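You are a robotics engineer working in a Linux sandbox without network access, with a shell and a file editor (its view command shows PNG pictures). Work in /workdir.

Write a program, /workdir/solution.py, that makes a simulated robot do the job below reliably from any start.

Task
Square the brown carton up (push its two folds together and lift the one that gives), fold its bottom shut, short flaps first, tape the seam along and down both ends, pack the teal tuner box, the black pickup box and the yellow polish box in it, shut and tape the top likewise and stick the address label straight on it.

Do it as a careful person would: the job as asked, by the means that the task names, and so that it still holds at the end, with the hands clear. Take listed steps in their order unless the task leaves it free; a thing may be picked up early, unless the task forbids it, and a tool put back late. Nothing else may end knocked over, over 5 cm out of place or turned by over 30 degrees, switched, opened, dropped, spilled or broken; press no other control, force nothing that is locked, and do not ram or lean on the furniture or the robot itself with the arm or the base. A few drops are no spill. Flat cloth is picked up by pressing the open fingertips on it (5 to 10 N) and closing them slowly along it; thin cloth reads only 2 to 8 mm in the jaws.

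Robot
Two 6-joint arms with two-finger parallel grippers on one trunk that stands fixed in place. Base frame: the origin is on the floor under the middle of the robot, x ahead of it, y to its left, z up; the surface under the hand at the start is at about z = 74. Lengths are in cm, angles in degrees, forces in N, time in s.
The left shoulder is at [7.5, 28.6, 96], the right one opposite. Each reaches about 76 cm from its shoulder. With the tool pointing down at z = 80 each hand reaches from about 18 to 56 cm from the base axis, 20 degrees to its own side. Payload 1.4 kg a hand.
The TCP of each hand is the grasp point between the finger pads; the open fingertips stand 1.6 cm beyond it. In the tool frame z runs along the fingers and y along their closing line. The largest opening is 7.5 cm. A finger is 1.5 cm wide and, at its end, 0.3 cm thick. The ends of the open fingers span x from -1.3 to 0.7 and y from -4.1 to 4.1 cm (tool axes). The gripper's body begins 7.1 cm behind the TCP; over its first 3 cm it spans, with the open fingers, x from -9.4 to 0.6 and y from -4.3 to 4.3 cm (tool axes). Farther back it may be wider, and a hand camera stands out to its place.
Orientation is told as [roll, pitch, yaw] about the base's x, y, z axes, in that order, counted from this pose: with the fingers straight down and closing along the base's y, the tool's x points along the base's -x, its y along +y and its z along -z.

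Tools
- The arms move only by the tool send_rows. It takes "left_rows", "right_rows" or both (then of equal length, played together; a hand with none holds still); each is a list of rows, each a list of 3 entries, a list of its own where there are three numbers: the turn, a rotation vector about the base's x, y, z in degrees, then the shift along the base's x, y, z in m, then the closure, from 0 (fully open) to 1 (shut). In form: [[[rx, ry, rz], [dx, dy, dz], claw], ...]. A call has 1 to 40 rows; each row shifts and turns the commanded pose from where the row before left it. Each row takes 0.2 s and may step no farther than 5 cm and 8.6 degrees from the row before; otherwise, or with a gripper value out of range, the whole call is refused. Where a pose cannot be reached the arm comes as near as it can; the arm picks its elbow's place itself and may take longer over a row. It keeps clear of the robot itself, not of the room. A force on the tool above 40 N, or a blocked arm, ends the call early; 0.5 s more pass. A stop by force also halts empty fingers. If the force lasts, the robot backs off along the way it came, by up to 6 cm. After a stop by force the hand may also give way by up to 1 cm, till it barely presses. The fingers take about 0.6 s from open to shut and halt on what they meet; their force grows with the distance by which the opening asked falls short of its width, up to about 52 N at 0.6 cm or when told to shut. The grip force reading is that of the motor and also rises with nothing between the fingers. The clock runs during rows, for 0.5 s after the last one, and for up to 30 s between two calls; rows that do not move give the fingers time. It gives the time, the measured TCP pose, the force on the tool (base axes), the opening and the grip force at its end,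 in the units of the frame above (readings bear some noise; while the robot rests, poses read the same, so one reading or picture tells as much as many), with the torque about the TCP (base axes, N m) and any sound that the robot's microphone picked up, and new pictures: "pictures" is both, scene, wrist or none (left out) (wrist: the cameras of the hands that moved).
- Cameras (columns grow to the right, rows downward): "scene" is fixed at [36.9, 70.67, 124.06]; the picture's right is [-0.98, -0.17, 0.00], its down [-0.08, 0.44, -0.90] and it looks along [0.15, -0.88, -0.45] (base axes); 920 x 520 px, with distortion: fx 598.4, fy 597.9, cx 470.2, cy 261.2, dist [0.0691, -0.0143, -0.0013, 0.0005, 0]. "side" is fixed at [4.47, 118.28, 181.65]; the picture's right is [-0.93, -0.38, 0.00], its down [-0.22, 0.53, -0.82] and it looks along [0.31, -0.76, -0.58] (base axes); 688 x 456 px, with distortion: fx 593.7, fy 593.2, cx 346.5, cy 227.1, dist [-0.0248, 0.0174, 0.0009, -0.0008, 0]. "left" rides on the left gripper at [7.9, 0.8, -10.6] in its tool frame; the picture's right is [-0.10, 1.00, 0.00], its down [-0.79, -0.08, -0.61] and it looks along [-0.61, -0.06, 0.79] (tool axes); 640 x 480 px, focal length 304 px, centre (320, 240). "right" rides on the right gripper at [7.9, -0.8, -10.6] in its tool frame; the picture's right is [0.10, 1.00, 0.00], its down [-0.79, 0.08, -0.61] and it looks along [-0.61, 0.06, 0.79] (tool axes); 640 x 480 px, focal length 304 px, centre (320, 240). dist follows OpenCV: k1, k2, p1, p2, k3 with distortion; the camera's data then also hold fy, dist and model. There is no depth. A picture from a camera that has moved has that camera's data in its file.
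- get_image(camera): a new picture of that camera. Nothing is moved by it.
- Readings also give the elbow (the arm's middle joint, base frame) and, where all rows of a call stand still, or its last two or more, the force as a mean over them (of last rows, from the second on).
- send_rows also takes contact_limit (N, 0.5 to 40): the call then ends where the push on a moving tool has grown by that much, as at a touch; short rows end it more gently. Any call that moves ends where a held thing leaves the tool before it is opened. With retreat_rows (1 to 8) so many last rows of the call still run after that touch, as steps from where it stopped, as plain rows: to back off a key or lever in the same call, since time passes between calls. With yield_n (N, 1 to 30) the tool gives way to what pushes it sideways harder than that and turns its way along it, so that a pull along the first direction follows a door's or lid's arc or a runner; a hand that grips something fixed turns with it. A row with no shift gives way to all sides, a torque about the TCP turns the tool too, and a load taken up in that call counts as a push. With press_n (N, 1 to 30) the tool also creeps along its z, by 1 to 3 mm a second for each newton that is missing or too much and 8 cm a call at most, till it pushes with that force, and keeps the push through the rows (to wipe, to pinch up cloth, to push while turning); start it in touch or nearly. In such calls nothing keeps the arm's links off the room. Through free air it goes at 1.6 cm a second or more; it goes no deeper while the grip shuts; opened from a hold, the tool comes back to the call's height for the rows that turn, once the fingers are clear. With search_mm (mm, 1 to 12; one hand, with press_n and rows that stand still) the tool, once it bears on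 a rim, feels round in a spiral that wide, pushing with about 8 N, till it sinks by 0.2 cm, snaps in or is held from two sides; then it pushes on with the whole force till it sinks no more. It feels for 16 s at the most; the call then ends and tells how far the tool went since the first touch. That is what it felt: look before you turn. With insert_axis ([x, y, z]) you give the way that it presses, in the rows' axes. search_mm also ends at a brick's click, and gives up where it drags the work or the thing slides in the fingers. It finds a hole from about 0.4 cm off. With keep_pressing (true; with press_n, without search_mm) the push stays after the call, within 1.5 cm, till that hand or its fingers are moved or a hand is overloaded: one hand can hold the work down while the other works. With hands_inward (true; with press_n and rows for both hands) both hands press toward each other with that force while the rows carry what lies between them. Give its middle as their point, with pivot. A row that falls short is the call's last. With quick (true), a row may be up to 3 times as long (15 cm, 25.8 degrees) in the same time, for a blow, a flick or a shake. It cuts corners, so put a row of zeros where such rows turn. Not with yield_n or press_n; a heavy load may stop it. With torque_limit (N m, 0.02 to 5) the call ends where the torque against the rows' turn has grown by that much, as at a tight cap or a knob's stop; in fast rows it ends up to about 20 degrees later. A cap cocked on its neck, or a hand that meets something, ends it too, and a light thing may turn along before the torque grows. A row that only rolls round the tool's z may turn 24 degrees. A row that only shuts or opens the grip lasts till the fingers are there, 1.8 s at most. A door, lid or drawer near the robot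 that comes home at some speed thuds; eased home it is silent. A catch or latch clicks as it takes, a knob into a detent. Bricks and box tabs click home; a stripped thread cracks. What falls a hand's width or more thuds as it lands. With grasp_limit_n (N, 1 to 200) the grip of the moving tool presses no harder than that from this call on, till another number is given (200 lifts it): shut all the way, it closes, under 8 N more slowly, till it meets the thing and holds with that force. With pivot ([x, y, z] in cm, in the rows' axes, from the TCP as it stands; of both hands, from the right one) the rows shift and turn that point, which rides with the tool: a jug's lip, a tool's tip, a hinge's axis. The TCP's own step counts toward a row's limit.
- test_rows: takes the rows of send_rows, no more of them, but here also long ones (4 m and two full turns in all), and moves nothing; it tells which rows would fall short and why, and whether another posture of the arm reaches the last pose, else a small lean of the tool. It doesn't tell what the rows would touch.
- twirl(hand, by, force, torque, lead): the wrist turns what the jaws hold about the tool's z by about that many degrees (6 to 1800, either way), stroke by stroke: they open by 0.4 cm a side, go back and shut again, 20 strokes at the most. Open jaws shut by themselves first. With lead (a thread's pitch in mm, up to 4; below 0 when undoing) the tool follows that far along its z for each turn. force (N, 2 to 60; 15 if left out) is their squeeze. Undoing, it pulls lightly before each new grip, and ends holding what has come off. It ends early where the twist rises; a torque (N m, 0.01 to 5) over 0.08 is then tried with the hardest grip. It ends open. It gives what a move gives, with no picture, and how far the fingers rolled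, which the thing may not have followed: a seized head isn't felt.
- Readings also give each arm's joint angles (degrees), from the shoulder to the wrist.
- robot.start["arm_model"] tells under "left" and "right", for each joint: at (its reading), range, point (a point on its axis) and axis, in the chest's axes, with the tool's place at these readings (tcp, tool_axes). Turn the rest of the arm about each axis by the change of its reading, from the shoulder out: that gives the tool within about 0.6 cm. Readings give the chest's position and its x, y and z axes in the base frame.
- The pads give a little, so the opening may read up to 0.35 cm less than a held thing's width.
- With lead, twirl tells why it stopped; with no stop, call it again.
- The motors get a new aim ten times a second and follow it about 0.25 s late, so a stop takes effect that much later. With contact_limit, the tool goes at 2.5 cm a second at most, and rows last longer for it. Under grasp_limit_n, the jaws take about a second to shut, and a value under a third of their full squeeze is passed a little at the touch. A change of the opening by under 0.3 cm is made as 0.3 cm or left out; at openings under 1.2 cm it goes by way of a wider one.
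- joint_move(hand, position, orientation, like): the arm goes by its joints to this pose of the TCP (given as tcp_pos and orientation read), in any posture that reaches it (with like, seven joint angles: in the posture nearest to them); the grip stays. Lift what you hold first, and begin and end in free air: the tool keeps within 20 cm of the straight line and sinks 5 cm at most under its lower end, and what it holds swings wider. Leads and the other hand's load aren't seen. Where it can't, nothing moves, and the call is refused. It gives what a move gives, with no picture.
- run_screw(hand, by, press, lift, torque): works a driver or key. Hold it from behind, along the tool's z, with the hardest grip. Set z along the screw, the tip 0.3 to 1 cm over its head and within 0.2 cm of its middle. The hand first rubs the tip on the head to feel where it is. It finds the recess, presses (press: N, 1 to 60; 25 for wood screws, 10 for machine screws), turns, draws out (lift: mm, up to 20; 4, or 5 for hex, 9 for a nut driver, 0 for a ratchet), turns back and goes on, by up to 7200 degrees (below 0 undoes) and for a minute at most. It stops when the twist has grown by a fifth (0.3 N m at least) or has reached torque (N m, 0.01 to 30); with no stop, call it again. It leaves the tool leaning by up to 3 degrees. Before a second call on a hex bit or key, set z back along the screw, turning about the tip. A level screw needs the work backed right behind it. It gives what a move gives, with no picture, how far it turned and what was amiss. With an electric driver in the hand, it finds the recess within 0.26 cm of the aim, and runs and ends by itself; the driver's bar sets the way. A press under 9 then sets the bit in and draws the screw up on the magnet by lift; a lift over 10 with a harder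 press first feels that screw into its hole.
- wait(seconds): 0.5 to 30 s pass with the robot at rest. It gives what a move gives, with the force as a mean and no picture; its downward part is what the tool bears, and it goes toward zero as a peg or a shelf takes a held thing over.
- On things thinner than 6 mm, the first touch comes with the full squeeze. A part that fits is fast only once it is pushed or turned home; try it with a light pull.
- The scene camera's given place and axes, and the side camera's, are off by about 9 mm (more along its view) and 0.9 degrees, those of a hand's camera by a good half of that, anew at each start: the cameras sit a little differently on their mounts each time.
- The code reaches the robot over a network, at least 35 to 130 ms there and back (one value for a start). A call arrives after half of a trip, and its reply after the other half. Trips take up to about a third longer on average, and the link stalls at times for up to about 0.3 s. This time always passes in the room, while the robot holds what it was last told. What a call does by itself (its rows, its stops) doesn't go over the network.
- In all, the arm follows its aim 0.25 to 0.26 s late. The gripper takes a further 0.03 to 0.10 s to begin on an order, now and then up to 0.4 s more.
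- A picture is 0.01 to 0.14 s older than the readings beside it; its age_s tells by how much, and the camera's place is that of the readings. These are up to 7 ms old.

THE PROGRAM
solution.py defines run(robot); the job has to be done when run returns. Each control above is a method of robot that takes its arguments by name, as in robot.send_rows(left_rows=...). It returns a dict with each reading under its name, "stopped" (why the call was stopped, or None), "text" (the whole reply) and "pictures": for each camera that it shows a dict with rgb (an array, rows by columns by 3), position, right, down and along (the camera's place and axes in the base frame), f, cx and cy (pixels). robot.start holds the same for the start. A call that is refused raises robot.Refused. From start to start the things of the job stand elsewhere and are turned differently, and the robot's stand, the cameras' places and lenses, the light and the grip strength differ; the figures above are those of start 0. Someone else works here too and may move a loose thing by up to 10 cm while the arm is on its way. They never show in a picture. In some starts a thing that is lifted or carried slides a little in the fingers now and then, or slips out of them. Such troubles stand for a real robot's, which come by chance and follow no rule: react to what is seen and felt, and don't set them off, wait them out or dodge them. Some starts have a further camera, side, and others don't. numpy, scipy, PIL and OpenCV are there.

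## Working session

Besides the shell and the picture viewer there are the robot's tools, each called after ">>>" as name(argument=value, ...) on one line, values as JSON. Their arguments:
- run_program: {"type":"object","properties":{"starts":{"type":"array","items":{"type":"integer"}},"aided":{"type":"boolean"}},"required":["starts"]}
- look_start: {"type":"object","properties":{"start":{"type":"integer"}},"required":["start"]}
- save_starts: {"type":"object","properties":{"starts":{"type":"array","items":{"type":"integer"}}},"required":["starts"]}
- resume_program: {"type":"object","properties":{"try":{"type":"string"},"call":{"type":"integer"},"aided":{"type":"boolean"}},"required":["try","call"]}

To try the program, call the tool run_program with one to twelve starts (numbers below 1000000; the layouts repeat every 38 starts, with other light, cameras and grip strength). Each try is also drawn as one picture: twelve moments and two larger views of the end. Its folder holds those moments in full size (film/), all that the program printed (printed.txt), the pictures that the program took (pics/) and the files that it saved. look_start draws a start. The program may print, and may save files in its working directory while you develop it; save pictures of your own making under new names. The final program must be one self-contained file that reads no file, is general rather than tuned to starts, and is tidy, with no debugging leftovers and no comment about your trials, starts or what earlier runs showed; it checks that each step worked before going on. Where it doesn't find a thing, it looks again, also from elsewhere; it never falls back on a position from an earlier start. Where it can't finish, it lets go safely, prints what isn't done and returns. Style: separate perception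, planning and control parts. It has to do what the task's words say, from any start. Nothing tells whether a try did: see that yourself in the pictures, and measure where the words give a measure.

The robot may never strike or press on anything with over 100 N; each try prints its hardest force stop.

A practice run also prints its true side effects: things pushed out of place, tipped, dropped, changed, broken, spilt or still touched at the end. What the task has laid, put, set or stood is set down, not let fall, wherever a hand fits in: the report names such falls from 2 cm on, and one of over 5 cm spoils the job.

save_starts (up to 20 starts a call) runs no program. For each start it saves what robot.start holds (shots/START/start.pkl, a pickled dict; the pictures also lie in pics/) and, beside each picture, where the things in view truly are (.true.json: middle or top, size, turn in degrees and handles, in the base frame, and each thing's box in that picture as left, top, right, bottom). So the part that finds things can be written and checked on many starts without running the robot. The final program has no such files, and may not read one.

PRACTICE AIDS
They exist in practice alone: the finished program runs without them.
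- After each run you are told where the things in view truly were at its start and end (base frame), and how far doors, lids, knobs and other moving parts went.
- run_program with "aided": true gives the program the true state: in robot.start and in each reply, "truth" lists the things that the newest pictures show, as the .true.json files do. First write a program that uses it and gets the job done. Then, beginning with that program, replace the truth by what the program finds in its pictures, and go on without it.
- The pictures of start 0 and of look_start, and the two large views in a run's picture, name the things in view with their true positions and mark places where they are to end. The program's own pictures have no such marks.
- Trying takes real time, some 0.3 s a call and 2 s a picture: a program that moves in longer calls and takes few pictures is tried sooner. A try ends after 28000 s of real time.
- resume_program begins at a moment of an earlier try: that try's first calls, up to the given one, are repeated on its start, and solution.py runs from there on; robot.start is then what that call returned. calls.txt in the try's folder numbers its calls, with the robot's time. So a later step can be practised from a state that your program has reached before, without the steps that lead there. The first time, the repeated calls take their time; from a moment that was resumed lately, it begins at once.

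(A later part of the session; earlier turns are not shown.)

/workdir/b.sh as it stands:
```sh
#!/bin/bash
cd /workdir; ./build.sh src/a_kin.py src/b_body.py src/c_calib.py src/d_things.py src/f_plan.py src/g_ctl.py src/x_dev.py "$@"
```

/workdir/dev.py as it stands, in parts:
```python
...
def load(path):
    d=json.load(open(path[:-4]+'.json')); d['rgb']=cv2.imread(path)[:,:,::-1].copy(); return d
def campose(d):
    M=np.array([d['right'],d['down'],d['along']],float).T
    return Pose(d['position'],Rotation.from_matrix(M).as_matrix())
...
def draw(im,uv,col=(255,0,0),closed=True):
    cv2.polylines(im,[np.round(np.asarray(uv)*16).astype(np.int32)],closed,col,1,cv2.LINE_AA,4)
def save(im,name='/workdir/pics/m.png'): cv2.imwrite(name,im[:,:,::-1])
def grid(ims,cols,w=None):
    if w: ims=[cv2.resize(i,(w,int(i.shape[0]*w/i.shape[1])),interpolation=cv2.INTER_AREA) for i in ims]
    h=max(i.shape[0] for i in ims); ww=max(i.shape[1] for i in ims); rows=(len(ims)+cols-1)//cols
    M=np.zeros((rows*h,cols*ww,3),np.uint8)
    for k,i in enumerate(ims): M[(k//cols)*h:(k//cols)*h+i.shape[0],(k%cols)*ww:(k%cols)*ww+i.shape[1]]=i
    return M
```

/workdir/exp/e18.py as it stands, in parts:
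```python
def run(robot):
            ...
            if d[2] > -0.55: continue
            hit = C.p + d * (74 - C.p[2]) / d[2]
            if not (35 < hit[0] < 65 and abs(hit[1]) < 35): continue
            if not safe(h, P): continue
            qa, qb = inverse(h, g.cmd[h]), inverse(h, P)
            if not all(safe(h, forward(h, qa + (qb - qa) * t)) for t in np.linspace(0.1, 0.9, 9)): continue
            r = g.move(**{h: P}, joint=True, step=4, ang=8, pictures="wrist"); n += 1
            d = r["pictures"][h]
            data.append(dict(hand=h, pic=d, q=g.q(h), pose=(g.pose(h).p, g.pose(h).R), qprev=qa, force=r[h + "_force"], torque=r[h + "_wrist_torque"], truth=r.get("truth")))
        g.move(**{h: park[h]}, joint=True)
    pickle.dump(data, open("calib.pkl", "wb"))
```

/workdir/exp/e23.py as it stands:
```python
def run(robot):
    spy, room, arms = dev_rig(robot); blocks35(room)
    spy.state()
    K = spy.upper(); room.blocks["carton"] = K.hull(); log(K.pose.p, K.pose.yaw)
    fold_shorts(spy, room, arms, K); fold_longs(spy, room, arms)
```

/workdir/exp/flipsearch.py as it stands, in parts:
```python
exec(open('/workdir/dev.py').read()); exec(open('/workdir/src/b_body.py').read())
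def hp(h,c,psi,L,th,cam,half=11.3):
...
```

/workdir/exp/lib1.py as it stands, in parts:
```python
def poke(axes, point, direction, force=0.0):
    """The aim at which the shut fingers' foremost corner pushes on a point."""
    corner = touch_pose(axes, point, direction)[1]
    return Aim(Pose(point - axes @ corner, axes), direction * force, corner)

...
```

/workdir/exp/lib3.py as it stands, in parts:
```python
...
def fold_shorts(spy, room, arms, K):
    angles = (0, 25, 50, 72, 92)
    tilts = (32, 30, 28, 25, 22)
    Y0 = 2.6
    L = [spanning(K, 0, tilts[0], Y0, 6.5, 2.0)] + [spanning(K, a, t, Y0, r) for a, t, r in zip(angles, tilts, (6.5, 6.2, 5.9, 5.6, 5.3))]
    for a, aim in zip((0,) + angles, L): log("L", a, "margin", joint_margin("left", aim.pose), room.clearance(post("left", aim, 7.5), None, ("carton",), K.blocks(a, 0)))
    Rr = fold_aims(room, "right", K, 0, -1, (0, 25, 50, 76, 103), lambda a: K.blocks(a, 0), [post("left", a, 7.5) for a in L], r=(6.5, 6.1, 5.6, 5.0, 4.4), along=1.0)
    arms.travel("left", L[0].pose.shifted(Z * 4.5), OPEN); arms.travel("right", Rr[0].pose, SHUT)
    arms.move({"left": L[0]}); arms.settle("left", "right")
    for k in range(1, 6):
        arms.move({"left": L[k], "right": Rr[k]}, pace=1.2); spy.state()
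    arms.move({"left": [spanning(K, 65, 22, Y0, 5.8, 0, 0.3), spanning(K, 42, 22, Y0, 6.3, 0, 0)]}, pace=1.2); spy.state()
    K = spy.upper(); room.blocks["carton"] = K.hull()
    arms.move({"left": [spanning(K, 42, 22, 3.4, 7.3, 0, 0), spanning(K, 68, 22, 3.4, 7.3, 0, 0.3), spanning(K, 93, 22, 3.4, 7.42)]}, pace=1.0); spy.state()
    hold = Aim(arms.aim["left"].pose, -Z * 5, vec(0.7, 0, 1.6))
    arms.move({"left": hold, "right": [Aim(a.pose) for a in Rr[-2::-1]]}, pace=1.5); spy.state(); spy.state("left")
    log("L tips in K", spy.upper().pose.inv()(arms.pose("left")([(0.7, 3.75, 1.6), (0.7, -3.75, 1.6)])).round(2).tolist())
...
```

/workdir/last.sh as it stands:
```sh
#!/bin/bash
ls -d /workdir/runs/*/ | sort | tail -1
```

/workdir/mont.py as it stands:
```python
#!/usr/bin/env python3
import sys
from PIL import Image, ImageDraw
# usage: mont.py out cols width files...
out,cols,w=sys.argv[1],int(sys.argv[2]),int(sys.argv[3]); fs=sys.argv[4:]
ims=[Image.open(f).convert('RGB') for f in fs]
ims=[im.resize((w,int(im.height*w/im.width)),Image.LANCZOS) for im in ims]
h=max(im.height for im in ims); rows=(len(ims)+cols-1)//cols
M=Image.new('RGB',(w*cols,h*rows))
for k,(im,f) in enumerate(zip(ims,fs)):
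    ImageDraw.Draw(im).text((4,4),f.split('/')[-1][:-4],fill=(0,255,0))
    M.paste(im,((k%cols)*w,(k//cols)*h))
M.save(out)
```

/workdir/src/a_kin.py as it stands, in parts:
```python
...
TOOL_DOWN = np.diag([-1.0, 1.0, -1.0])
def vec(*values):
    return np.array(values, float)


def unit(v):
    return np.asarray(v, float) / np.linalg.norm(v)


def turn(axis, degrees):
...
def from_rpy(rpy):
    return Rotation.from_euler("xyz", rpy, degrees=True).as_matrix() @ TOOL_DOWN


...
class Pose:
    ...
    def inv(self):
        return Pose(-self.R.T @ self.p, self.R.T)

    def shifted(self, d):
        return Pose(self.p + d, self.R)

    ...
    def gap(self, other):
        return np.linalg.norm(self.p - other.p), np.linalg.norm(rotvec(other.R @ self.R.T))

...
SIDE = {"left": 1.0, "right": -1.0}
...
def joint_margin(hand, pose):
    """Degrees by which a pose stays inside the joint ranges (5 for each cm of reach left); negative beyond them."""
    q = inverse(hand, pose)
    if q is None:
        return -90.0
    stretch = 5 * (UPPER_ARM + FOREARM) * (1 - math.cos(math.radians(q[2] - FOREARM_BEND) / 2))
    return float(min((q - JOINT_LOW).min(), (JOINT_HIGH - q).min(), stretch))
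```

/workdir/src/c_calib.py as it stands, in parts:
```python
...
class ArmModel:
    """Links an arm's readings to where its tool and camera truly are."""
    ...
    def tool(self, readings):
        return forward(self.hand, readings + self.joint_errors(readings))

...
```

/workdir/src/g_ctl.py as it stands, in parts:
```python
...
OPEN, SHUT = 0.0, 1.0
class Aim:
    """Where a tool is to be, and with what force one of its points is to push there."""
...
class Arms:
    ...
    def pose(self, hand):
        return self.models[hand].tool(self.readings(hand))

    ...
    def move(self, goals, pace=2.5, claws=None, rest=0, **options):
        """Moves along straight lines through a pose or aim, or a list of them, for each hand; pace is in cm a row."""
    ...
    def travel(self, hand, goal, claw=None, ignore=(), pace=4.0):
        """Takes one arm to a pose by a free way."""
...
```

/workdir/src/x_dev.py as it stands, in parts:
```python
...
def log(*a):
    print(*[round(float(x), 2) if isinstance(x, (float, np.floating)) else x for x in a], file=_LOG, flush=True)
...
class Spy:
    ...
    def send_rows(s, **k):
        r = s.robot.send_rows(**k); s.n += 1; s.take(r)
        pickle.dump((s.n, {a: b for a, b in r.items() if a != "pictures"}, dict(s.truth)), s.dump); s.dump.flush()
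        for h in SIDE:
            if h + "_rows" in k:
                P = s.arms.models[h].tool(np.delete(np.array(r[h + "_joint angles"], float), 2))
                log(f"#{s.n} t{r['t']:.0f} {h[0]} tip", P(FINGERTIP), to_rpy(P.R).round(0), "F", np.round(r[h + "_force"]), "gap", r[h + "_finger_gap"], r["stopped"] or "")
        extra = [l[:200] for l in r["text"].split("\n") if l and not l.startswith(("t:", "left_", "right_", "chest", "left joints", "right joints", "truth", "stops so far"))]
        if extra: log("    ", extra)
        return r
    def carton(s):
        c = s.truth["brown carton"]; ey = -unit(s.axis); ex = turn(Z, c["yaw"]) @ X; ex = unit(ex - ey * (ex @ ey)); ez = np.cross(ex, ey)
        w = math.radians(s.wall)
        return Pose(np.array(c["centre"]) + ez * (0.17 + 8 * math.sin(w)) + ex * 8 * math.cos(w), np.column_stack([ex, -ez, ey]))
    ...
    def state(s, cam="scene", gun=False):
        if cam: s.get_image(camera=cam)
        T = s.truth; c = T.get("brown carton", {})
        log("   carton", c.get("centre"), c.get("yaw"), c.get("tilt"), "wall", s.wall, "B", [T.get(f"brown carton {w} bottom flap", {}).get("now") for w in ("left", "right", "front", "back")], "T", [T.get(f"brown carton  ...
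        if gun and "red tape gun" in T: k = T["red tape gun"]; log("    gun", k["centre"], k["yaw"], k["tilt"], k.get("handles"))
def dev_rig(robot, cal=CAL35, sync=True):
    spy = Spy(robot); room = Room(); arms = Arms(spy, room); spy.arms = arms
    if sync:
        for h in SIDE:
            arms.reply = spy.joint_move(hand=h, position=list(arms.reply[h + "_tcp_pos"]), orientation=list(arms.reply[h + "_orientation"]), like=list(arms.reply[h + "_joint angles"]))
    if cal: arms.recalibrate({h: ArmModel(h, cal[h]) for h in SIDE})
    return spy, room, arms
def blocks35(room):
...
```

>>> resume_program(try="runs/037_start35", call=76, aided=true)

```text
start 35: the program ran to its end; ended at 172 s after 56 calls; force stops 0; side effects: none; picture: runs/039_start35/film.png
truly, at the start (base frame, cm): brown carton middle [46.5, 5.5, 74.2], turned -90.0 degrees; teal tuner box middle [42.6, -37.8, 76.0], turned 83.0 degrees; brown carton inside top [42.0, 5.5, 82.3], turned -90.0 degrees; black pickup box middle [34.5, -32.0, 75.7], turned -90.0 degrees; yellow polish box middle [48.4, -27.3, 75.7], turned 3.0 degrees; address label middle [63.5, -33.0, 81.5], turned -90.0 degrees; brown carton front bottom flap middle [37.4, 5.5, 74.2], turned to 0.0 degrees (shut 90.0, open 0.0); brown carton left bottom flap middle [37.8, 8.5, 74.8], turned to 0.0 degrees (shut 90.0, open 0.0); brown carton back bottom flap middle [37.4, -10.5, 75.1], turned to 0.0 degrees (shut 90.0, open 0.0); brown carton left wall middle [46.5, 8.5, 74.8], turned to 2.0 degrees (shut 90.0, open 0.0); brown carton back wall middle [46.5, -10.5, 75.1], turned to 178.0 degrees (shut 90.0, open 0.0); brown carton back top flap middle [55.6, -10.5, 75.1], turned to 0.0 degrees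 (shut 90.0, open 0.0); brown carton left top flap middle [55.2, 8.5, 74.8], turned to 0.0 degrees (shut 90.0, open 0.0); brown carton front top flap middle [55.6, 5.5, 74.2], turned to 0.0 degrees (shut 90.0, open 0.0); red tape gun middle [48.9, 27.2, 76.9], turned 5.0 degrees; label feeder middle [66.1, -33.0, 77.7], turned -90.0 degrees
truly, at the end (base frame, cm): brown carton middle [40.0, 12.7, 87.1], turned -123.0 degrees; teal tuner box middle [42.6, -37.8, 76.0], turned 83.0 degrees; black pickup box middle [34.5, -32.0, 75.7], turned -90.0 degrees; yellow polish box middle [48.5, -28.6, 75.7], turned -1.0 degrees; address label middle [63.5, -33.0, 81.5], turned -90.0 degrees; brown carton back bottom flap middle [48.5, -1.1, 96.3], turned to 1.5 degrees (shut 90.0, open 0.0); brown carton front bottom flap middle [39.8, 12.9, 96.2], turned to -3.5 degrees (shut 90.0, open 0.0); brown carton back wall middle [48.6, -1.2, 87.1], turned to 116.4 degrees (shut 90.0, open 0.0); brown carton right bottom flap middle [38.1, -3.6, 95.9], turned to -1.1 degrees (shut 90.0, open 0.0); brown carton left bottom flap middle [49.7, 14.7, 95.8], turned to 11.8 degrees (shut 90.0, open 0.0); brown carton right wall middle [38.2, -3.6, 87.1], turned to 63.6 degrees (shut 90.0, open 0.0); brown carton left wall middle [50.4, 15.1, 87.1], turned to 63.6 degrees (shut 90.0, open 0.0); brown carton back top flap middle [48.5, -1.2, 78.0], turned to 0.6 degrees (shut 90.0, open 0.0); brown carton front top flap middle [39.7, 12.9, 78.0], turned to -6.3 degrees (shut 90.0, open 0.0); brown carton right top flap middle [38.1, -3.6, 78.4], turned to -1.1 degrees (shut 90.0, open 0.0); brown carton left top flap middle [50.3, 15.0, 78.4], turned to 1.3 degrees (shut 90.0, open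 0.0)
truly, parts that move: brown carton front bottom flap turns from 90 (shut) to 0 (open) degrees: 0 at the start, -14.8 to 0.2 on the way, -3.5 at the end; brown carton left bottom flap turns from 90 (shut) to 0 (open) degrees: 0 at the start, 0 to 35.4 on the way, 11.8 at the end; brown carton back bottom flap turns from 90 (shut) to 0 (open) degrees: 0 at the start, -1.9 to 6 on the way, 1.5 at the end; brown carton left wall turns from 90 (shut) to 0 (open) degrees: 2 at the start, 2 to 86 on the way, 63.6 at the end; brown carton back wall turns from 90 (shut) to 0 (open) degrees: 178 at the start, 94 to 178 on the way, 116.4 at the end; brown carton back top flap turns from 90 (shut) to 0 (open) degrees: 0 at the start, -0.3 to 1.5 on the way, 0.6 at the end; brown carton left top flap turns from 90 (shut) to 0 (open) degrees: 0 at the start, 0 to 3 on the way, 1.3 at the end; brown carton front top flap turns from 90 (shut) to 0 (open) degrees: 0 at the start, -21.3 to 0.2 on the way, -6.3 at the end
```

```bash
cd /workdir && grep -v '^L [0-9]\|^right \|^left ' $(./last.sh)/log.txt | cut -c1-150 | sed 's/ T \[.*//'
```

```text
   carton [37.2, 7.0, 87.1] -140.0 90 wall 86.0 B [0.0, 0.1, 0.2, 0.0]
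[42.01  0.4  87.1 ] 40.0
#4 t96 l tip [ 48.18   7.99 103.32] [  0. -32. -50.] F [-2.  1.  1.] gap 7.49 
#5 t102 r tip [32.04 -9.48 98.34] [-48. -20. 128.] F [2. 1. 2.] gap 0.0 
#6 t102 l tip [48.11  7.88 98.67] [ -0. -32. -50.] F [ 5. -1.  3.] gap 7.49 
#7 t103 l tip [48.32  7.88 98.9 ] [  0. -32. -50.] F [-2.  0. -2.] gap 7.49 
#7 t103 r tip [31.99 -9.4  98.3 ] [-47. -20. 129.] F [0. 1. 2.] gap 0.0 
#8 t104 l tip [48.15  7.95 98.72] [ -0. -32. -50.] F [ 5. -1.  1.] gap 7.49 
#9 t105 l tip [48.31  7.79 99.  ] [  0. -32. -50.] F [-3.  2. -2.] gap 7.49 
#10 t106 l tip [46.69  6.64 98.76] [ -0. -32. -50.] F [ 4. -1.  2.] gap 7.49 
#10 t106 r tip [33.57 -7.94 98.02] [-47. -20. 129.] F [-3. -2. -2.] gap 0.0 
   carton [37.3, 7.0, 87.1] -139.0 90 wall 86.0 B [0.0, 0.7, 0.2, 0.0]
#12 t107 l tip [45.35  5.52 98.17] [  2. -30. -51.] F [5. 1. 4.] gap 7.49 
#12 t107 r tip [34.99 -6.61 96.42] [-44. -20. 128.] F [-4. -4. -1.] gap 0.0 
   carton [38.1, 5.7, 87.1] -130.0 90 wall 86.0 B [13.7, 11.8, 0.2, 0.0]
#14 t108 l tip [44.55  4.3  96.82] [  4. -29. -51.] F [3. 6. 5.] gap 7.49 
#14 t108 r tip [35.71 -6.06 93.91] [-42. -20. 126.] F [-7. -8.  3.] gap 0.0 
   carton [40.5, 4.5, 87.1] -117.0 90 wall 71.3 B [29.0, 12.7, -8.2, -1.9]
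#16 t110 l tip [45.4   3.21 95.75] [  6. -30. -51.] F [ 7.  9. 13.] gap 7.44 
#16 t110 r tip [36.52 -6.91 90.96] [-43.  -6. 138.] F [-10. -13.  10.] gap 0.0 
   carton [42.1, 3.8, 87.0] -116.0 89 wall 67.8 B [35.3, 1.5, -13.6, -1.5]
#18 t112 l tip [45.92  3.25 94.62] [  7. -28. -52.] F [ 4. 14. 26.] gap 7.39 
#18 t112 r tip [37.33 -7.13 90.27] [-37. -13. 140.] F [-12. -14.  19.] gap 0.0 
   carton [43.1, 3.6, 86.7] -116.0 88 wall 64.2 B [33.2, 1.5, -14.8, -1.5]
#20 t113 l tip [44.45  4.83 97.14] [  4. -21. -50.] F [-2.  6. -2.] gap 7.49 
   carton [41.7, 5.4, 86.8] -107.0 89 wall 65.2 B [33.6, 1.4, -14.0, -1.4]
#22 t118 l tip [45.27  0.87 91.75] [ -1. -22. -17.] F [ 3. -3.  2.] gap 7.49 
   carton [41.5, 6.1, 87.0] -106.0 90 wall 65.7 B [15.2, 1.4, -4.3, -1.4]
#24 t122 l tip [45.12  0.88 91.41] [ -0. -21. -17.] F [ 1. -1.  1.] gap 7.49 
#24 t122 r tip [32.12 -9.35 98.44] [-48. -20. 129.] F [2. 2. 1.] gap 0.0 
   carton [41.3, 6.8, 87.1] -107.0 90 wall 67.5 B [15.2, 1.4, -3.8, -1.4]
   carton [41.3, 6.8, 87.1] -107.0 90 wall 67.5 B [15.2, 1.4, -3.8, -1.4]
L tips in K [[2.26, 3.1, 3.94], [-5.24, 3.11, 3.97]]
#27 t129 r tip [58.96 -1.87 99.27] [83. 20. -2.] F [-7.  0.  1.] gap 0.0 
#28 t131 r tip [56.56 -1.2  98.88] [84.  1. -0.] F [-3.  0. -1.] gap 0.0 
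   carton [41.3, 6.8, 87.1] -107.0 90 wall 67.5 B [15.2, 1.4, -3.8, -1.4]
#30 t133 r tip [54.16 -0.35 98.65] [ 83. -19.   2.] F [ 1. -0. -1.] gap 0.0 
   carton [39.9, 7.3, 87.1] -104.0 87 wall 68.0 B [15.2, 1.4, -3.7, 0.0]
#32 t136 r tip [52.16  0.2  97.37] [ 82. -38.   5.] F [ 7.  1. -0.] gap 0.0 
   carton [37.4, 8.0, 87.1] -104.0 90 wall 68.2 B [15.2, 1.4, -3.6, 1.2]
#34 t137 r tip [51.41  0.57 95.88] [ 81. -50.  15.] F [-1. -0.  1.] gap 0.0 
   carton [36.6, 7.8, 87.1] -102.0 90 wall 68.6 B [15.2, 1.4, -3.5, 1.6]
   carton [36.6, 7.8, 87.1] -102.0 90 wall 68.6 B [15.2, 1.4, -3.5, 1.6]
#37 t140 l tip [ 41.53   2.03 102.01] [ -0. -22. -17.] F [-1. -1. -2.] gap 7.49 
   carton [36.6, 7.8, 87.1] -102.0 90 wall 68.6 B [15.2, 1.4, -3.5, 1.6]
#39 t142 l tip [ 35.51  10.02 102.06] [ -0. -22. -17.] F [ 2. -2.  2.] gap 0.0 
#40 t146 r tip [49.03 -0.08 91.49] [ 11. -39.  55.] F [5. 2. 2.] gap 0.0 
   carton [32.6, 9.8, 87.1] -118.0 90 wall 78.0 B [15.2, 1.4, -3.4, 1.7]
#42 t155 l tip [28.95 10.09 99.4 ] [  7. -51. -43.] F [ 1. -2.  1.] gap 0.0 
#43 t156 l tip [30.82  8.97 98.86] [  7. -50. -43.] F [-2.  1. -2.] gap 0.0 
   carton [32.6, 9.8, 87.1] -118.0 90 wall 78.0 B [15.2, 1.4, -3.4, 1.7]
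#45 t157 l tip [32.78  8.02 97.61] [  7. -48. -43.] F [-4.  2. -1.] gap 0.0 
   carton [34.9, 11.1, 87.1] -126.0 90 wall 78.1 B [15.1, 1.4, -0.8, 4.0]
#47 t158 l tip [34.44  7.3  95.68] [  7. -47. -43.] F [-2.  2.  1.] gap 0.0 
   carton [40.0, 13.8, 87.1] -129.0 90 wall 60.5 B [15.3, -0.6, -5.8, 5.7]
#49 t160 l tip [34.87  7.04 93.58] [  7. -46. -43.] F [-1.  2.  2.] gap 0.0 
   carton [40.5, 14.0, 87.1] -128.0 90 wall 58.5 B [14.5, -0.9, -5.8, 6.0]
#51 t161 l tip [34.92  6.96 91.54] [  7. -45. -43.] F [0. 1. 3.] gap 0.0 
   carton [40.7, 14.1, 87.1] -127.0 90 wall 56.2 B [12.1, -1.1, -4.9, 5.4]
   carton [40.7, 14.1, 87.1] -127.0 90 wall 56.2 B [12.1, -1.1, -4.9, 5.4]
#55 t172 l tip [33.47  7.36 98.29] [  8. -50. -44.] F [1. 0. 0.] gap 0.0 
#55 t172 r tip [52.33  0.24 97.65] [ 82. -40.   6.] F [-1.  0. -1.] gap 0.0 
   carton [40.0, 12.7, 87.1] -123.0 90 wall 63.6 B [11.8, -1.1, -3.5, 1.5]
```

```bash
cd /workdir && cat > /tmp/a.py <<'E'
exec(open('/workdir/dev.py').read())
CAL35 = {"left": [1.088,0.943,-0.416,-1.325,-0.392,0.213,-0.312,-0.087,-0.202,0.361,0.111,0.015], "right": [-0.478,0.852,0.146,0.735,1.228,-4.6,0.071,0.222,0.133,0.118,0.19,-0.146]}
def replies(run):
    f=open(f'/workdir/runs/{run}/replies.pkl','rb'); out=[]
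    while True:
        try: out.append(pickle.load(f))
        except EOFError: return out
R=replies('039_start35')
for k,(n,r,t) in enumerate(R):
    if n not in (10,12,14): continue
    T=R[k+1][2]
    for h,name in (('left','left'),('right','right')):
        fl=T[f'brown carton {name} bottom flap']; piv=vec(*fl['pivot']); ax=unit(fl['axis']); al=unit(vec(*fl['centre'])-piv); 
        out=unit(np.cross(ax,Z)); out*=np.sign(out@(piv-vec(42,0,90))); a=math.radians(fl['now']); al=Z*math.cos(a)-out*math.sin(a); nn=out*math.cos(a)+Z*math.sin(a)
        P=ArmModel(h,CAL35[h]).tool(np.delete(r[h+'_joint angles'],2)); g=r[h+'_finger_gap']
        cs=P(np.array([(x,y*(g/2+w),1.6) for x in(-1.3,.7) for y in (-1,1) for w in (0,.25)]))-piv
        c=np.column_stack([cs@np.cross(Z,out),cs@al,cs@nn]); c=c[c[:,2]>-2]; c=c[np.argsort(c[:,2])][:2]
        print(n,h,fl['now'],c.round(2).tolist(),r[h+'_force'],r[h+'_wrist_torque'])
E
python3 /tmp/a.py; grep -v '^left\|^right' runs/036_start35/log.txt | cut -c1-130 | sed 's/ T \[.*//' | head -24; grep '^left\|^right' runs/036_start35/log.txt | cut -c1-100
```

```text
10 left 13.7 [[2.45, 6.39, 0.93], [0.76, 7.45, 1.02]] [3.6, -1.1, 2.1] [0.01, 0.03, -0.04]
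10 right 11.8 [[-3.54, 6.29, 2.8], [-1.67, 5.58, 2.87]] [-2.8, -2.5, -1.9] [-0.02, 0.01, -0.02]
12 left 29.0 [[2.68, 6.52, 0.61], [2.67, 6.41, 0.83]] [5.3, 1.1, 3.7] [0.05, -0.05, -0.03]
12 right 12.7 [[-8.41, 4.82, 1.94], [-6.54, 4.11, 1.97]] [-4.5, -4.2, -0.9] [-0.06, 0.05, 0.07]
14 left 35.4 [[3.53, 6.47, -0.91], [3.53, 6.34, -0.7]] [2.8, 6.5, 5.3] [0.0, 0.12, 0.07]
14 right 1.5 [[-10.03, 2.59, 0.85], [-8.16, 1.9, 1.01]] [-7.4, -8.0, 2.8] [-0.11, 0.05, 0.05]
#3 t80 l tip [49.17 12.63 98.57] [  8. -44. -83.] F [ 0. -1. -2.] gap 0.0 
#4 t84 r tip [ 38.76 -14.58  98.64] [ -8. -44.  83.] F [3. 1. 1.] gap 0.0 
#5 t88 l tip [45.47  3.08 91.82] [ -8. -44. -97.] F [2. 0. 3.] gap 0.0 
#5 t88 r tip [42.26 -5.11 91.66] [ -8. -43.  83.] F [-1. -0.  5.] gap 0.0 
   carton [36.9, 3.2, 87.1] -112.0 90 wall 87.6 B [88.4, 91.5, -1.5, -1.5]
#8 t112 l tip [46.94  7.27 98.16] [  8. -44. -83.] F [ 2. -0. -0.] gap 0.0 
#8 t112 r tip [40.96 -9.11 98.13] [ -8. -44.  83.] F [2. 1. 0.] gap 0.0 
   carton [36.8, 3.3, 87.1] -112.0 90 wall 87.6 B [52.5, 54.6, -1.5, -1.5]
#10 t118 l tip [45.8   4.09 88.25] [   5.  -28. -101.] F [ 1. -1.  3.] gap 0.0 
#10 t118 r tip [42.09 -5.67 88.26] [-13. -38.  65.] F [3. 2. 2.] gap 0.0 
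   carton [36.9, 3.3, 87.1] -112.0 90 wall 87.6 B [121.3, 123.5, -1.4, -1.5]
#12 t122 l tip [46.05  4.85 96.32] [ -9. -41. -77.] F [-0.  0. -2.] gap 0.0 
#12 t122 r tip [41.76 -6.66 96.14] [ -8. -43.  83.] F [-1.  1. -2.] gap 0.0 
   carton [36.9, 3.3, 87.1] -112.0 90 wall 87.6 B [63.3, 64.8, -1.4, -1.4]
#14 t128 l tip [45.7   4.18 88.24] [   5.  -27. -101.] F [ 5. -3.  3.] gap 0.0 
#14 t128 r tip [41.95 -5.73 88.33] [-12. -38.  64.] F [4. 3. 2.] gap 0.0 
   carton [36.9, 3.3, 87.1] -112.0 90 wall 87.6 B [121.7, 123.8, -1.4, -1.4]
#16 t131 l tip [45.6   3.5  91.33] [ -8. -42. -97.] F [-7.  1.  0.] gap 0.0 
#16 t131 r tip [41.51 -7.11 86.96] [ -4. -11.  66.] F [-4. -2.  0.] gap 0.0 
   carton [36.3, 1.9, 87.1] -112.0 90 wall 87.6 B [93.8, 130.7, -1.4, -1.4]
#18 t137 l tip [46.13  4.77 96.46] [ -9. -42. -77.] F [ 1.  0. -1.] gap 0.0 
#18 t137 r tip [41.68 -6.54 96.18] [ -8. -43.  83.] F [ 0.  0. -1.] gap 0.0 
   carton [36.3, 1.9, 87.1] -112.0 90 wall 87.6 B [67.8, 75.1, -1.4, -1.4]
#20 t142 l tip [45.71  3.93 88.36] [   5.  -28. -102.] F [-2. -2.  2.] gap 0.0 
left [49.14 12.75 98.7 ] [  8. -44. -83.] margin 36.09 ease 3.65
left [48.24 10.41 98.7 ] [  8. -44. -83.] margin 39.25 ease 3.54
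left [47.07  7.35 98.31] [  8. -44. -83.] margin 43.76 ease 3.51
left [46.11  4.86 96.52] [ -9. -41. -77.] margin 26.1 ease 3.41
left [45.63  3.6  94.49] [ -6. -57. -97.] margin 19.27 ease 3.23
left [45.44  3.11 91.71] [ -8. -44. -97.] margin 14.27 ease 3.16
left [45.52  3.33 90.05] [ -8. -44. -97.] margin 17.65 ease 2.15
left [45.78  4.   88.37] [   5.  -28. -101.] margin 34.4 ease 2.14
right [ 38.68 -14.51  98.7 ] [ -8. -44.  83.] margin 40.93 ease 3.65
right [ 39.57 -12.18  98.7 ] [ -8. -44.  83.] margin 43.76 ease 3.56
right [40.75 -9.1  98.29] [ -8. -44.  83.] margin 47.52 ease 3.64
right [41.71 -6.62 96.46] [ -8. -44.  83.] margin 53.17 ease 3.56
right [42.19 -5.36 94.31] [ -8. -44.  83.] margin 57.82 ease 3.52
right [42.36 -4.91 91.71] [ -8. -44.  83.] margin 58.11 ease 3.51
right [42.26 -5.17 89.95] [  2. -31.  59.] margin 53.46 ease 2.69
right [42.03 -5.78 88.41] [-12. -38.  64.] margin 57.18 ease 1.29
```

```bash
cd /workdir && sed -i 's/T=R\[k+1\]\[2\]/T=t/' /tmp/a.py && python3 /tmp/a.py; python3 - <<'E'
exec(open('/workdir/dev.py').read())
K=turn(Z,40)
print((K.T@from_rpy([-47,-20,129])).round(2)); print((turn(Z,69).T@from_rpy([-8,-44,83])).round(2))
E
```

```text
10 left 0.0 [[2.6, 6.43, -0.17], [0.9, 7.48, -0.07]] [3.6, -1.1, 2.1] [0.01, 0.03, -0.04]
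10 right 0.7 [[1.84, 6.04, 0.64], [-0.04, 6.72, 0.73]] [-2.8, -2.5, -1.9] [-0.02, 0.01, -0.02]
12 left 13.7 [[2.68, 6.38, -0.85], [0.96, 7.4, -0.79]] [5.3, 1.1, 3.7] [0.05, -0.05, -0.03]
12 right 11.8 [[-3.47, 5.12, 0.56], [-1.61, 4.4, 0.65]] [-4.5, -4.2, -0.9] [-0.06, 0.05, 0.07]
14 left 29.0 [[2.42, 6.12, -1.25], [2.41, 6.01, -1.02]] [2.8, 6.5, 5.3] [0.0, 0.12, 0.07]
14 right 12.7 [[-8.29, 2.57, 0.48], [-6.43, 1.84, 0.56]] [-7.4, -8.0, 2.8] [-0.11, 0.05, 0.05]
[[-0.02 -0.68  0.74]
 [-0.94  0.26  0.22]
 [-0.34 -0.69 -0.64]]
[[-0.7  -0.15  0.7 ]
 [-0.17  0.98  0.03]
 [-0.69 -0.1  -0.71]]
```

```bash
cd /workdir && cat >> /tmp/a.py <<'E'
for n,r,t in R:
    if n in (10,12,14): print(n,{k:v for k,v in t['brown carton left bottom flap'].items() if k in('centre','pivot','axis','now','handles')}, r['left_finger_gap'], r['left_gripper_force'])
E
python3 /tmp/a.py | tail -3; ls runs/039_start35/pics | head -8; ./mont.py pics/m.png 2 700 $(ls runs/039_start35/pics/*scene.png | sed -n 2,5p)
```

```text
10 {'centre': [50.7, 7.7, 95.9], 'handles': [[52.3, 5.6, 99.1]], 'axis': [0.59, -0.8, 0.0], 'pivot': [50.7, 7.7, 91.8], 'now': 0.0} 7.49 0.0
12 {'centre': [50.5, 7.8, 95.8], 'handles': [[51.8, 5.4, 98.9]], 'axis': [0.71, -0.7, 0.0], 'pivot': [51.2, 8.4, 91.8], 'now': 13.7} 7.49 0.4
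14 {'centre': [50.0, 7.1, 95.4], 'handles': [[50.6, 4.2, 98.2]], 'axis': [0.69, -0.72, 0.0], 'pivot': [51.4, 8.5, 91.8], 'now': 29.0} 7.49 0.1
097_scene.json
097_scene.png
100_scene.json
100_scene.png
110_scene.json
110_scene.png
112_scene.json
112_scene.png
```

View /workdir/pics/m.png

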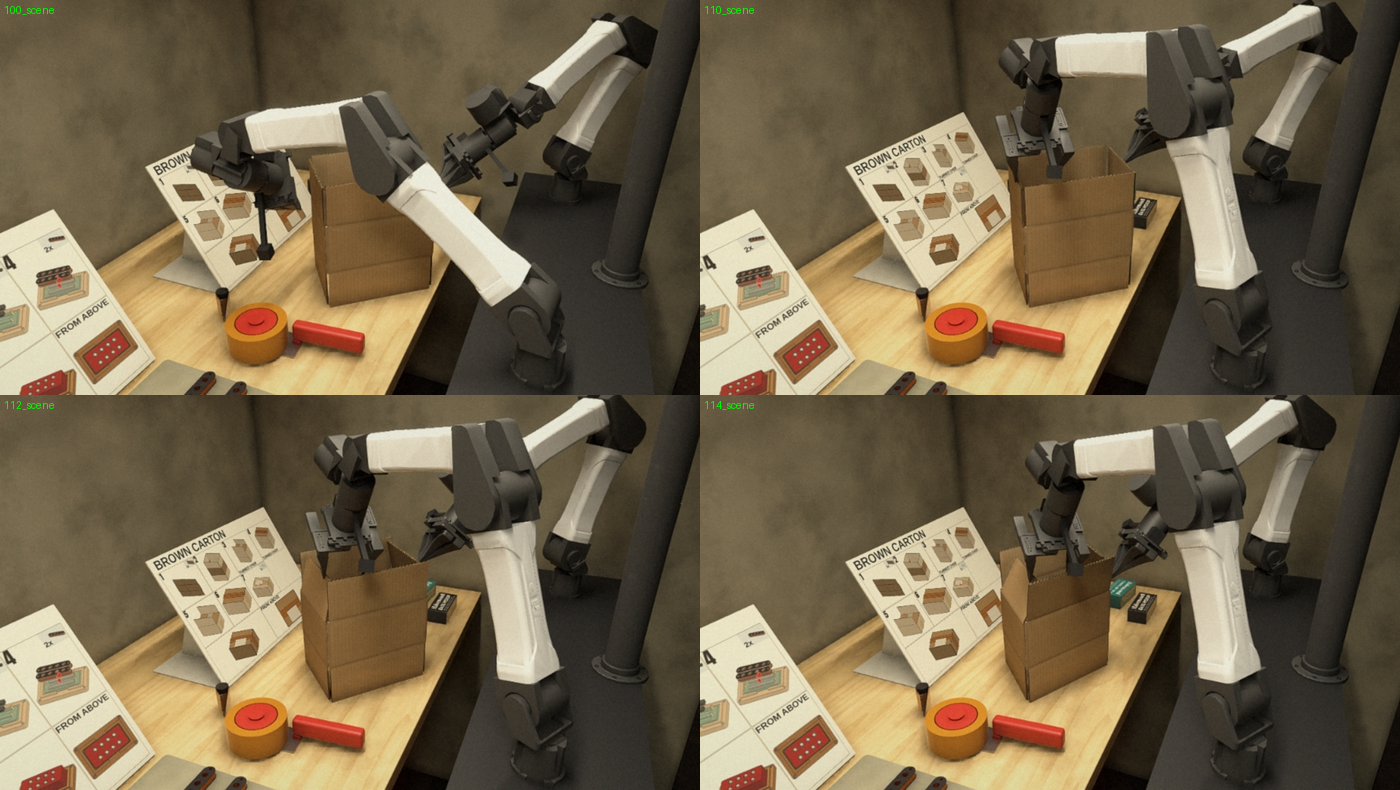

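```bash
cd /workdir && python3 - <<'E'
exec(open('/workdir/dev.py').read())
ims=[cv2.resize(cv2.imread(f'runs/039_start35/pics/{n}_scene.png')[120:290,380:600,::-1],None,fx=3,fy=3,interpolation=cv2.INTER_CUBIC) for n in (110,112,114)]
save(grid([(255*(i/255.)**0.6).astype(np.uint8) for i in ims],3,460))
E
```

```text
(no output)
```

View /workdir/pics/m.png

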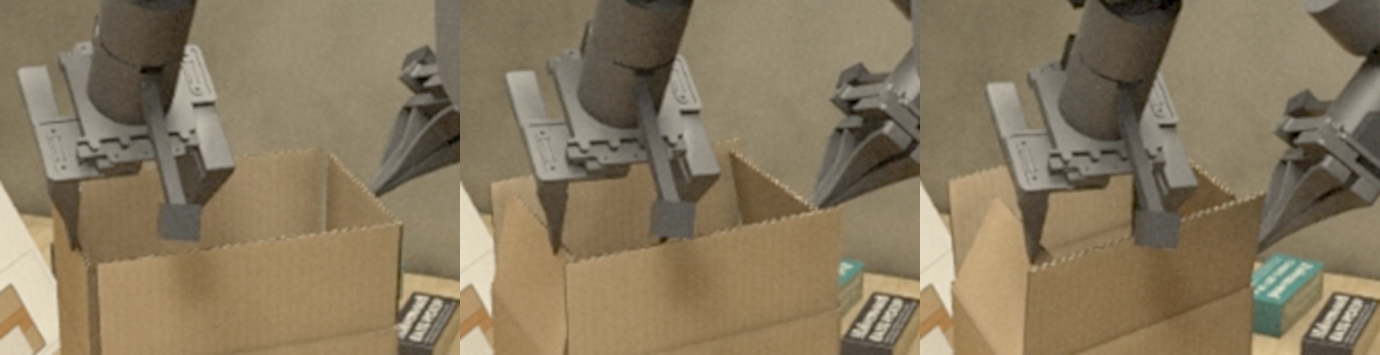

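```bash
cd /workdir && cat >> dev.py <<'E'
CAL35 = {"left": [1.088,0.943,-0.416,-1.325,-0.392,0.213,-0.312,-0.087,-0.202,0.361,0.111,0.015], "right": [-0.478,0.852,0.146,0.735,1.228,-4.6,0.071,0.222,0.133,0.118,0.19,-0.146]}
def replies(run):
    f=open(f'/workdir/runs/{run}/replies.pkl','rb'); out=[]
    while True:
        try: out.append(pickle.load(f))
        except EOFError: return out
def projd(d,pts):
    c=campose(d).inv()(np.asarray(pts,float))
    return cv2.projectPoints(c,np.zeros(3),np.zeros(3),np.array([[d['f'],0,d['cx']],[0,d.get('fy',d['f']),d['cy']],[0,0,1]]),np.array(d.get('dist',[0]*5),float))[0][:,0]
E
python3 - <<'E'
exec(open('/workdir/dev.py').read())
R={n:(r,t) for n,r,t in replies('039_start35')}
print(open('runs/039_start35/pics/110_scene.json').read()[:400])
ims=[]
for n,p in ((10,110),(12,112),(14,114)):
    r,t=R[n]; d=load(f'runs/039_start35/pics/{p}_scene.png'); S=4; x0,y0=390,150
    im=cv2.resize(d['rgb'][y0:y0+130,x0:x0+200],None,fx=S,fy=S,interpolation=cv2.INTER_CUBIC); im=(255*(im/255.)**0.6).astype(np.uint8)
    px=lambda P:(projd(d,P)-(x0,y0))*S
    for w,half in (('left',7.8),('right',7.8),('front',11),('back',11)):
        f=t[f'brown carton {w} bottom flap']; pv=vec(*f['pivot']); ax=unit(f['axis']); al=unit(vec(*f['centre'])-pv)
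        draw(im,px([pv-ax*half,pv+ax*half,pv+ax*half+al*8.1,pv-ax*half+al*8.1]),(0,255,0))
    for h in SIDE:
        P=ArmModel(h,CAL35[h]).tool(np.delete(r[h+'_joint angles'],2)); g=r[h+'_finger_gap']
        for s in (-1,1): draw(im,px(P(np.array([(.7,s*g/2,-6.6),(.7,s*g/2,1.6),(-1.3,s*g/2,1.6),(-9.5,s*g/2,-6.6)]))),(255,0,0))
    ims.append(im)
save(grid(ims[::2],2))
E
```

```text
{"position": [6.42, 90.88, 137.26], "right": [-0.9154, -0.4026, 0.0], "down": [-0.1699, 0.3862, -0.9067], "along": [0.365, -0.8299, -0.4219], "f": 684.6, "cx": 470.2, "cy": 261.2, "fy": 683.9, "dist": [0.0691, -0.0143, -0.0013, 0.0005, 0], "model": "radial", "age_s": 0.019}
```

View /workdir/pics/m.png

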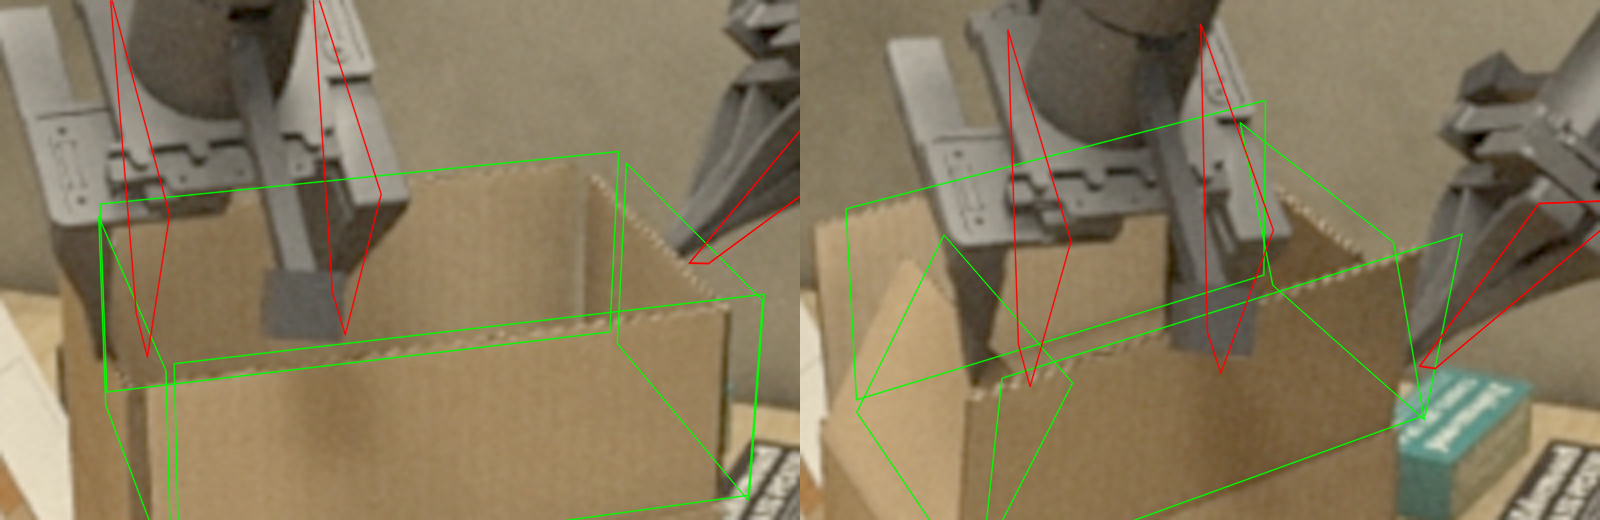

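```bash
cd /workdir && cat > exp/e25.py <<'E'
def run(robot):
    spy, room, arms = dev_rig(robot); blocks35(room)
    top = 75.15
    a = poke(turn(X, -20) @ TOOL_DOWN, vec(44, 8, top), -Z)
    arms.travel("left", a.pose.shifted(Z * 3), SHUT); arms.move({"left": a}); a.push = -Z * 30; arms.move({"left": a})
    cases = {"tip": (TOOL_DOWN, Y), "side45": (turn(X, 45) @ TOOL_DOWN, X), "side25": (turn(X, 25) @ TOOL_DOWN, X), "camside30": (turn(Y, -30) @ TOOL_DOWN, Y), "finside20": (turn(Y, 20) @ TOOL_DOWN, Y),
             "fin43": (turn(Z, 0) @ turn(Y, 43) @ TOOL_DOWN, Y)}
    for name, (R, d) in cases.items():
        log("==", name)
        p = vec(35 if name == "fin43" else 40, -12, top)
        a = poke(R, p, -Z)
        if joint_margin("right", a.pose) < 3: log("no reach"); continue
        arms.travel("right", a.pose.shifted(Z * 3), SHUT); arms.move({"right": a})
        at = lambda s: Aim(a.pose.shifted(d * s), -Z * 10, a.point)
        arms.move({"right": at(0)})
        for s in (5, -5):
            arms.move({"right": at(s)}, pace=0.7); log("   lag", at(s).pose(a.point) - arms.pose("right")(a.point))
        arms.move({"right": Aim(arms.pose("right").shifted(Z * 3))})
    spy.state()
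E
./b.sh exp/lib1.py exp/e25.py && ./mock.py shots/35/start.pkl; grep -c reach /tmp/mock/log.txt
```

```text
mock ok; robot time 56 cpu 0
1
```

>>> run_program(starts=[35], aided=true)

```text
start 35: the program ran to its end; ended at 57 s after 36 calls; force stops 0; side effects: post carton left is still touched; picture: runs/040_start35/film.png
truly, at the start (base frame, cm): brown carton middle [46.5, 5.5, 74.2], turned -90.0 degrees; teal tuner box middle [42.6, -37.8, 76.0], turned 83.0 degrees; brown carton inside top [42.0, 5.5, 82.3], turned -90.0 degrees; black pickup box middle [34.5, -32.0, 75.7], turned -90.0 degrees; yellow polish box middle [48.4, -27.3, 75.7], turned 3.0 degrees; address label middle [63.5, -33.0, 81.5], turned -90.0 degrees; brown carton front bottom flap middle [37.4, 5.5, 74.2], turned to 0.0 degrees (shut 90.0, open 0.0); brown carton left bottom flap middle [37.8, 8.5, 74.8], turned to 0.0 degrees (shut 90.0, open 0.0); brown carton back bottom flap middle [37.4, -10.5, 75.1], turned to 0.0 degrees (shut 90.0, open 0.0); brown carton left wall middle [46.5, 8.5, 74.8], turned to 2.0 degrees (shut 90.0, open 0.0); brown carton back wall middle [46.5, -10.5, 75.1], turned to 178.0 degrees (shut 90.0, open 0.0); brown carton back top flap middle [55.6, -10.5, 75.1], turned to 0.0 degrees (shut 90.0, open 0.0); brown carton left top flap middle [55.2, 8.5, 74.8], turned to 0.0 degrees (shut 90.0, open 0.0); brown carton front top flap middle [55.6, 5.5, 74.2], turned to 0.0 degrees (shut 90.0, open 0.0); red tape gun middle [48.9, 27.2, 76.9], turned 5.0 degrees; label feeder middle [66.1, -33.0, 77.7], turned -90.0 degrees
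truly, at the end (base frame, cm): brown carton middle [45.5, 5.2, 74.2], turned -95.0 degrees; teal tuner box middle [42.6, -37.8, 76.0], turned 83.0 degrees; brown carton inside top [41.1, 5.6, 82.3], turned -95.0 degrees; black pickup box middle [34.5, -32.0, 75.7], turned -90.0 degrees; yellow polish box middle [48.4, -27.3, 75.7], turned 3.0 degrees; address label middle [63.5, -33.0, 81.5], turned -90.0 degrees; brown carton left wall middle [45.8, 8.2, 74.8], turned to 2.0 degrees (shut 90.0, open 0.0); brown carton left bottom flap middle [37.1, 9.0, 74.8], turned to 0.0 degrees (shut 90.0, open 0.0); brown carton back wall middle [44.1, -10.8, 75.1], turned to 178.0 degrees (shut 90.0, open 0.0); brown carton front bottom flap middle [36.4, 6.0, 74.2], turned to 0.1 degrees (shut 90.0, open 0.0); brown carton back bottom flap middle [35.0, -9.9, 75.1], turned to 0.4 degrees (shut 90.0, open 0.0); brown carton left top flap middle [54.5, 7.4, 74.8], turned to 0.0 degrees (shut 90.0, open 0.0); brown carton back top flap middle [53.2, -11.6, 75.1], turned to 0.0 degrees (shut 90.0, open 0.0); brown carton front top flap middle [54.6, 4.3, 74.2], turned to -0.0 degrees (shut 90.0, open 0.0); red tape gun middle [48.9, 27.2, 76.9], turned 5.0 degrees; label feeder middle [66.1, -33.0, 77.7], turned -90.0 degrees
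truly, parts that move: brown carton front bottom flap turns from 90 (shut) to 0 (open) degrees: 0 at the start, 0 to 0.1 on the way, 0.1 at the end; brown carton left bottom flap turns from 90 (shut) to 0 (open) degrees: 0 at the start, 0 to 0 on the way, 0 at the end; brown carton back bottom flap turns from 90 (shut) to 0 (open) degrees: 0 at the start, 0 to 0.4 on the way, 0.4 at the end; brown carton left wall turns from 90 (shut) to 0 (open) degrees: 2 at the start, 2 to 2 on the way, 2 at the end; brown carton back wall turns from 90 (shut) to 0 (open) degrees: 178 at the start, 178 to 178 on the way, 178 at the end; brown carton back top flap turns from 90 (shut) to 0 (open) degrees: 0 at the start, 0 to 0 on the way, 0 at the end; brown carton left top flap turns from 90 (shut) to 0 (open) degrees: 0 at the start, 0 to 0 on the way, 0 at the end; brown carton front top flap turns from 90 (shut) to 0 (open) degrees: 0 at the start, 0 to 0 on the way, -0 at the end
```

```bash
cd /workdir && grep -B1 'lag\|==' $(./last.sh)/log.txt | grep -v '^--' | cut -c1-120 | awk '/==/{print;next} /lag/{print p, $0} {p=$0}' | sed 's/gap 0.0//'; tail -1 $(./last.sh)/log.txt
```

```text
== tip
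#9 t11 r tip [39.08 -6.93 74.64] [-0. -0.  0.] F [-3. -2.  1.]      lag [-0.08  0.18  0.5 ]
#10 t15 r tip [ 38.87 -16.73  74.69] [-0.  1. -0.] F [ 3.  2. -2.]      lag [ 0.13 -0.01  0.48]
== side45
#15 t22 r tip [ 42.42 -12.45  74.52] [42.  4. -0.] F [-8. -0.  4.]      lag [1.6  0.65 0.86]
#16 t25 r tip [ 35.7  -12.21  74.72] [43. -4. -1.] F [5. 0. 4.]      lag [-1.71  0.41  0.54]
== side25
#21 t31 r tip [ 43.81 -12.58  74.55] [22.  0. -0.] F [-4. -2.  2.]      lag [0.19 0.81 0.69]
#22 t35 r tip [ 35.36 -12.23  74.73] [23. -3. -0.] F [5. 0. 3.]      lag [-1.36  0.47  0.46]
== camside30
#27 t41 r tip [39.73 -7.67 75.01] [ -3. -27.   2.] F [-5. -4.  5.]      lag [1.16 0.94 0.59]
#28 t45 r tip [ 39.77 -16.56  75.02] [  1. -27.  -0.] F [ 2.  3. -0.]      lag [ 1.12 -0.2   0.58]
== finside20
#33 t52 r tip [39.94 -6.94 74.65] [-1. 17.  1.] F [-5. -2.  2.]      lag [-0.9   0.17  0.79]
#34 t56 r tip [ 40.02 -15.72  74.66] [ 2. 18. -1.] F [6. 5. 2.]      lag [-0.96 -1.02  0.81]
== fin43
   carton [45.5, 5.2, 74.2] -95.0 0 wall 2.0 B [0.0, None, 0.1, 0.4] T [0.0, None, -0.0, 0.0]
```

```bash
cd /workdir && cat >> src/x_dev.py <<'E'
def contact(spy, arms, h, name, end="bottom"):
    T = spy.truth; fl = T[f"brown carton {name} {end} flap"]; piv = vec(*fl["pivot"]); ax = unit(fl["axis"])
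    out = unit(np.cross(ax, Z)); out *= np.sign(out @ (piv - spy.carton().p)); a = math.radians(fl["now"])
    al = Z * math.cos(a) - out * math.sin(a); nn = out * math.cos(a) + Z * math.sin(a); g = arms.gap(h)
    cs = arms.pose(h)(np.array([(x, y * (g / 2 + w), 1.6) for x in (-1.3, .7) for y in (-1, 1) for w in (0, .25)])) - piv
    c = np.column_stack([cs @ np.cross(Z, out), cs @ al, cs @ nn]); c = c[(c[:, 2] > -2) & (c[:, 1] < 9.5)]
    return c[np.argmin(c[:, 2])].round(1) if len(c) else None
E
python3 - <<'E'
s=open('/workdir/exp/lib3.py').read()
s=s.replace("Y0 = 2.6","Y0 = 1.8").replace("along=1.0)","along=-Y0)")
s=s.replace("""        arms.move({"left": L[k], "right": Rr[k]}, pace=1.2); spy.state()
""","""        arms.move({"left": L[k], "right": Rr[k]}, pace=1.2); spy.state(None); log("   contacts", contact(spy, arms, "left", "left"), contact(spy, arms, "right", "right"))
""")
open('/workdir/exp/lib3.py','w').write(s)
E
sed -i 's/; fold_longs(spy, room, arms)//' exp/e23.py; ./b.sh exp/lib1.py exp/lib2.py exp/lib3.py exp/e23.py && ./mock.py runs/037_start35
cat > lg.sh <<'E'
#!/bin/bash
# compact view of the last log
grep -v '^L [0-9]\|^right \|^left ' $(/workdir/last.sh)/log.txt | sed 's/ T \[.*//; s/ gap 0.0//; s/  */ /g; s/\[ /[/g' | cut -c1-${1:-150}
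E
chmod +x lg.sh
```

```text
mock ok; robot time 21 cpu 4
```

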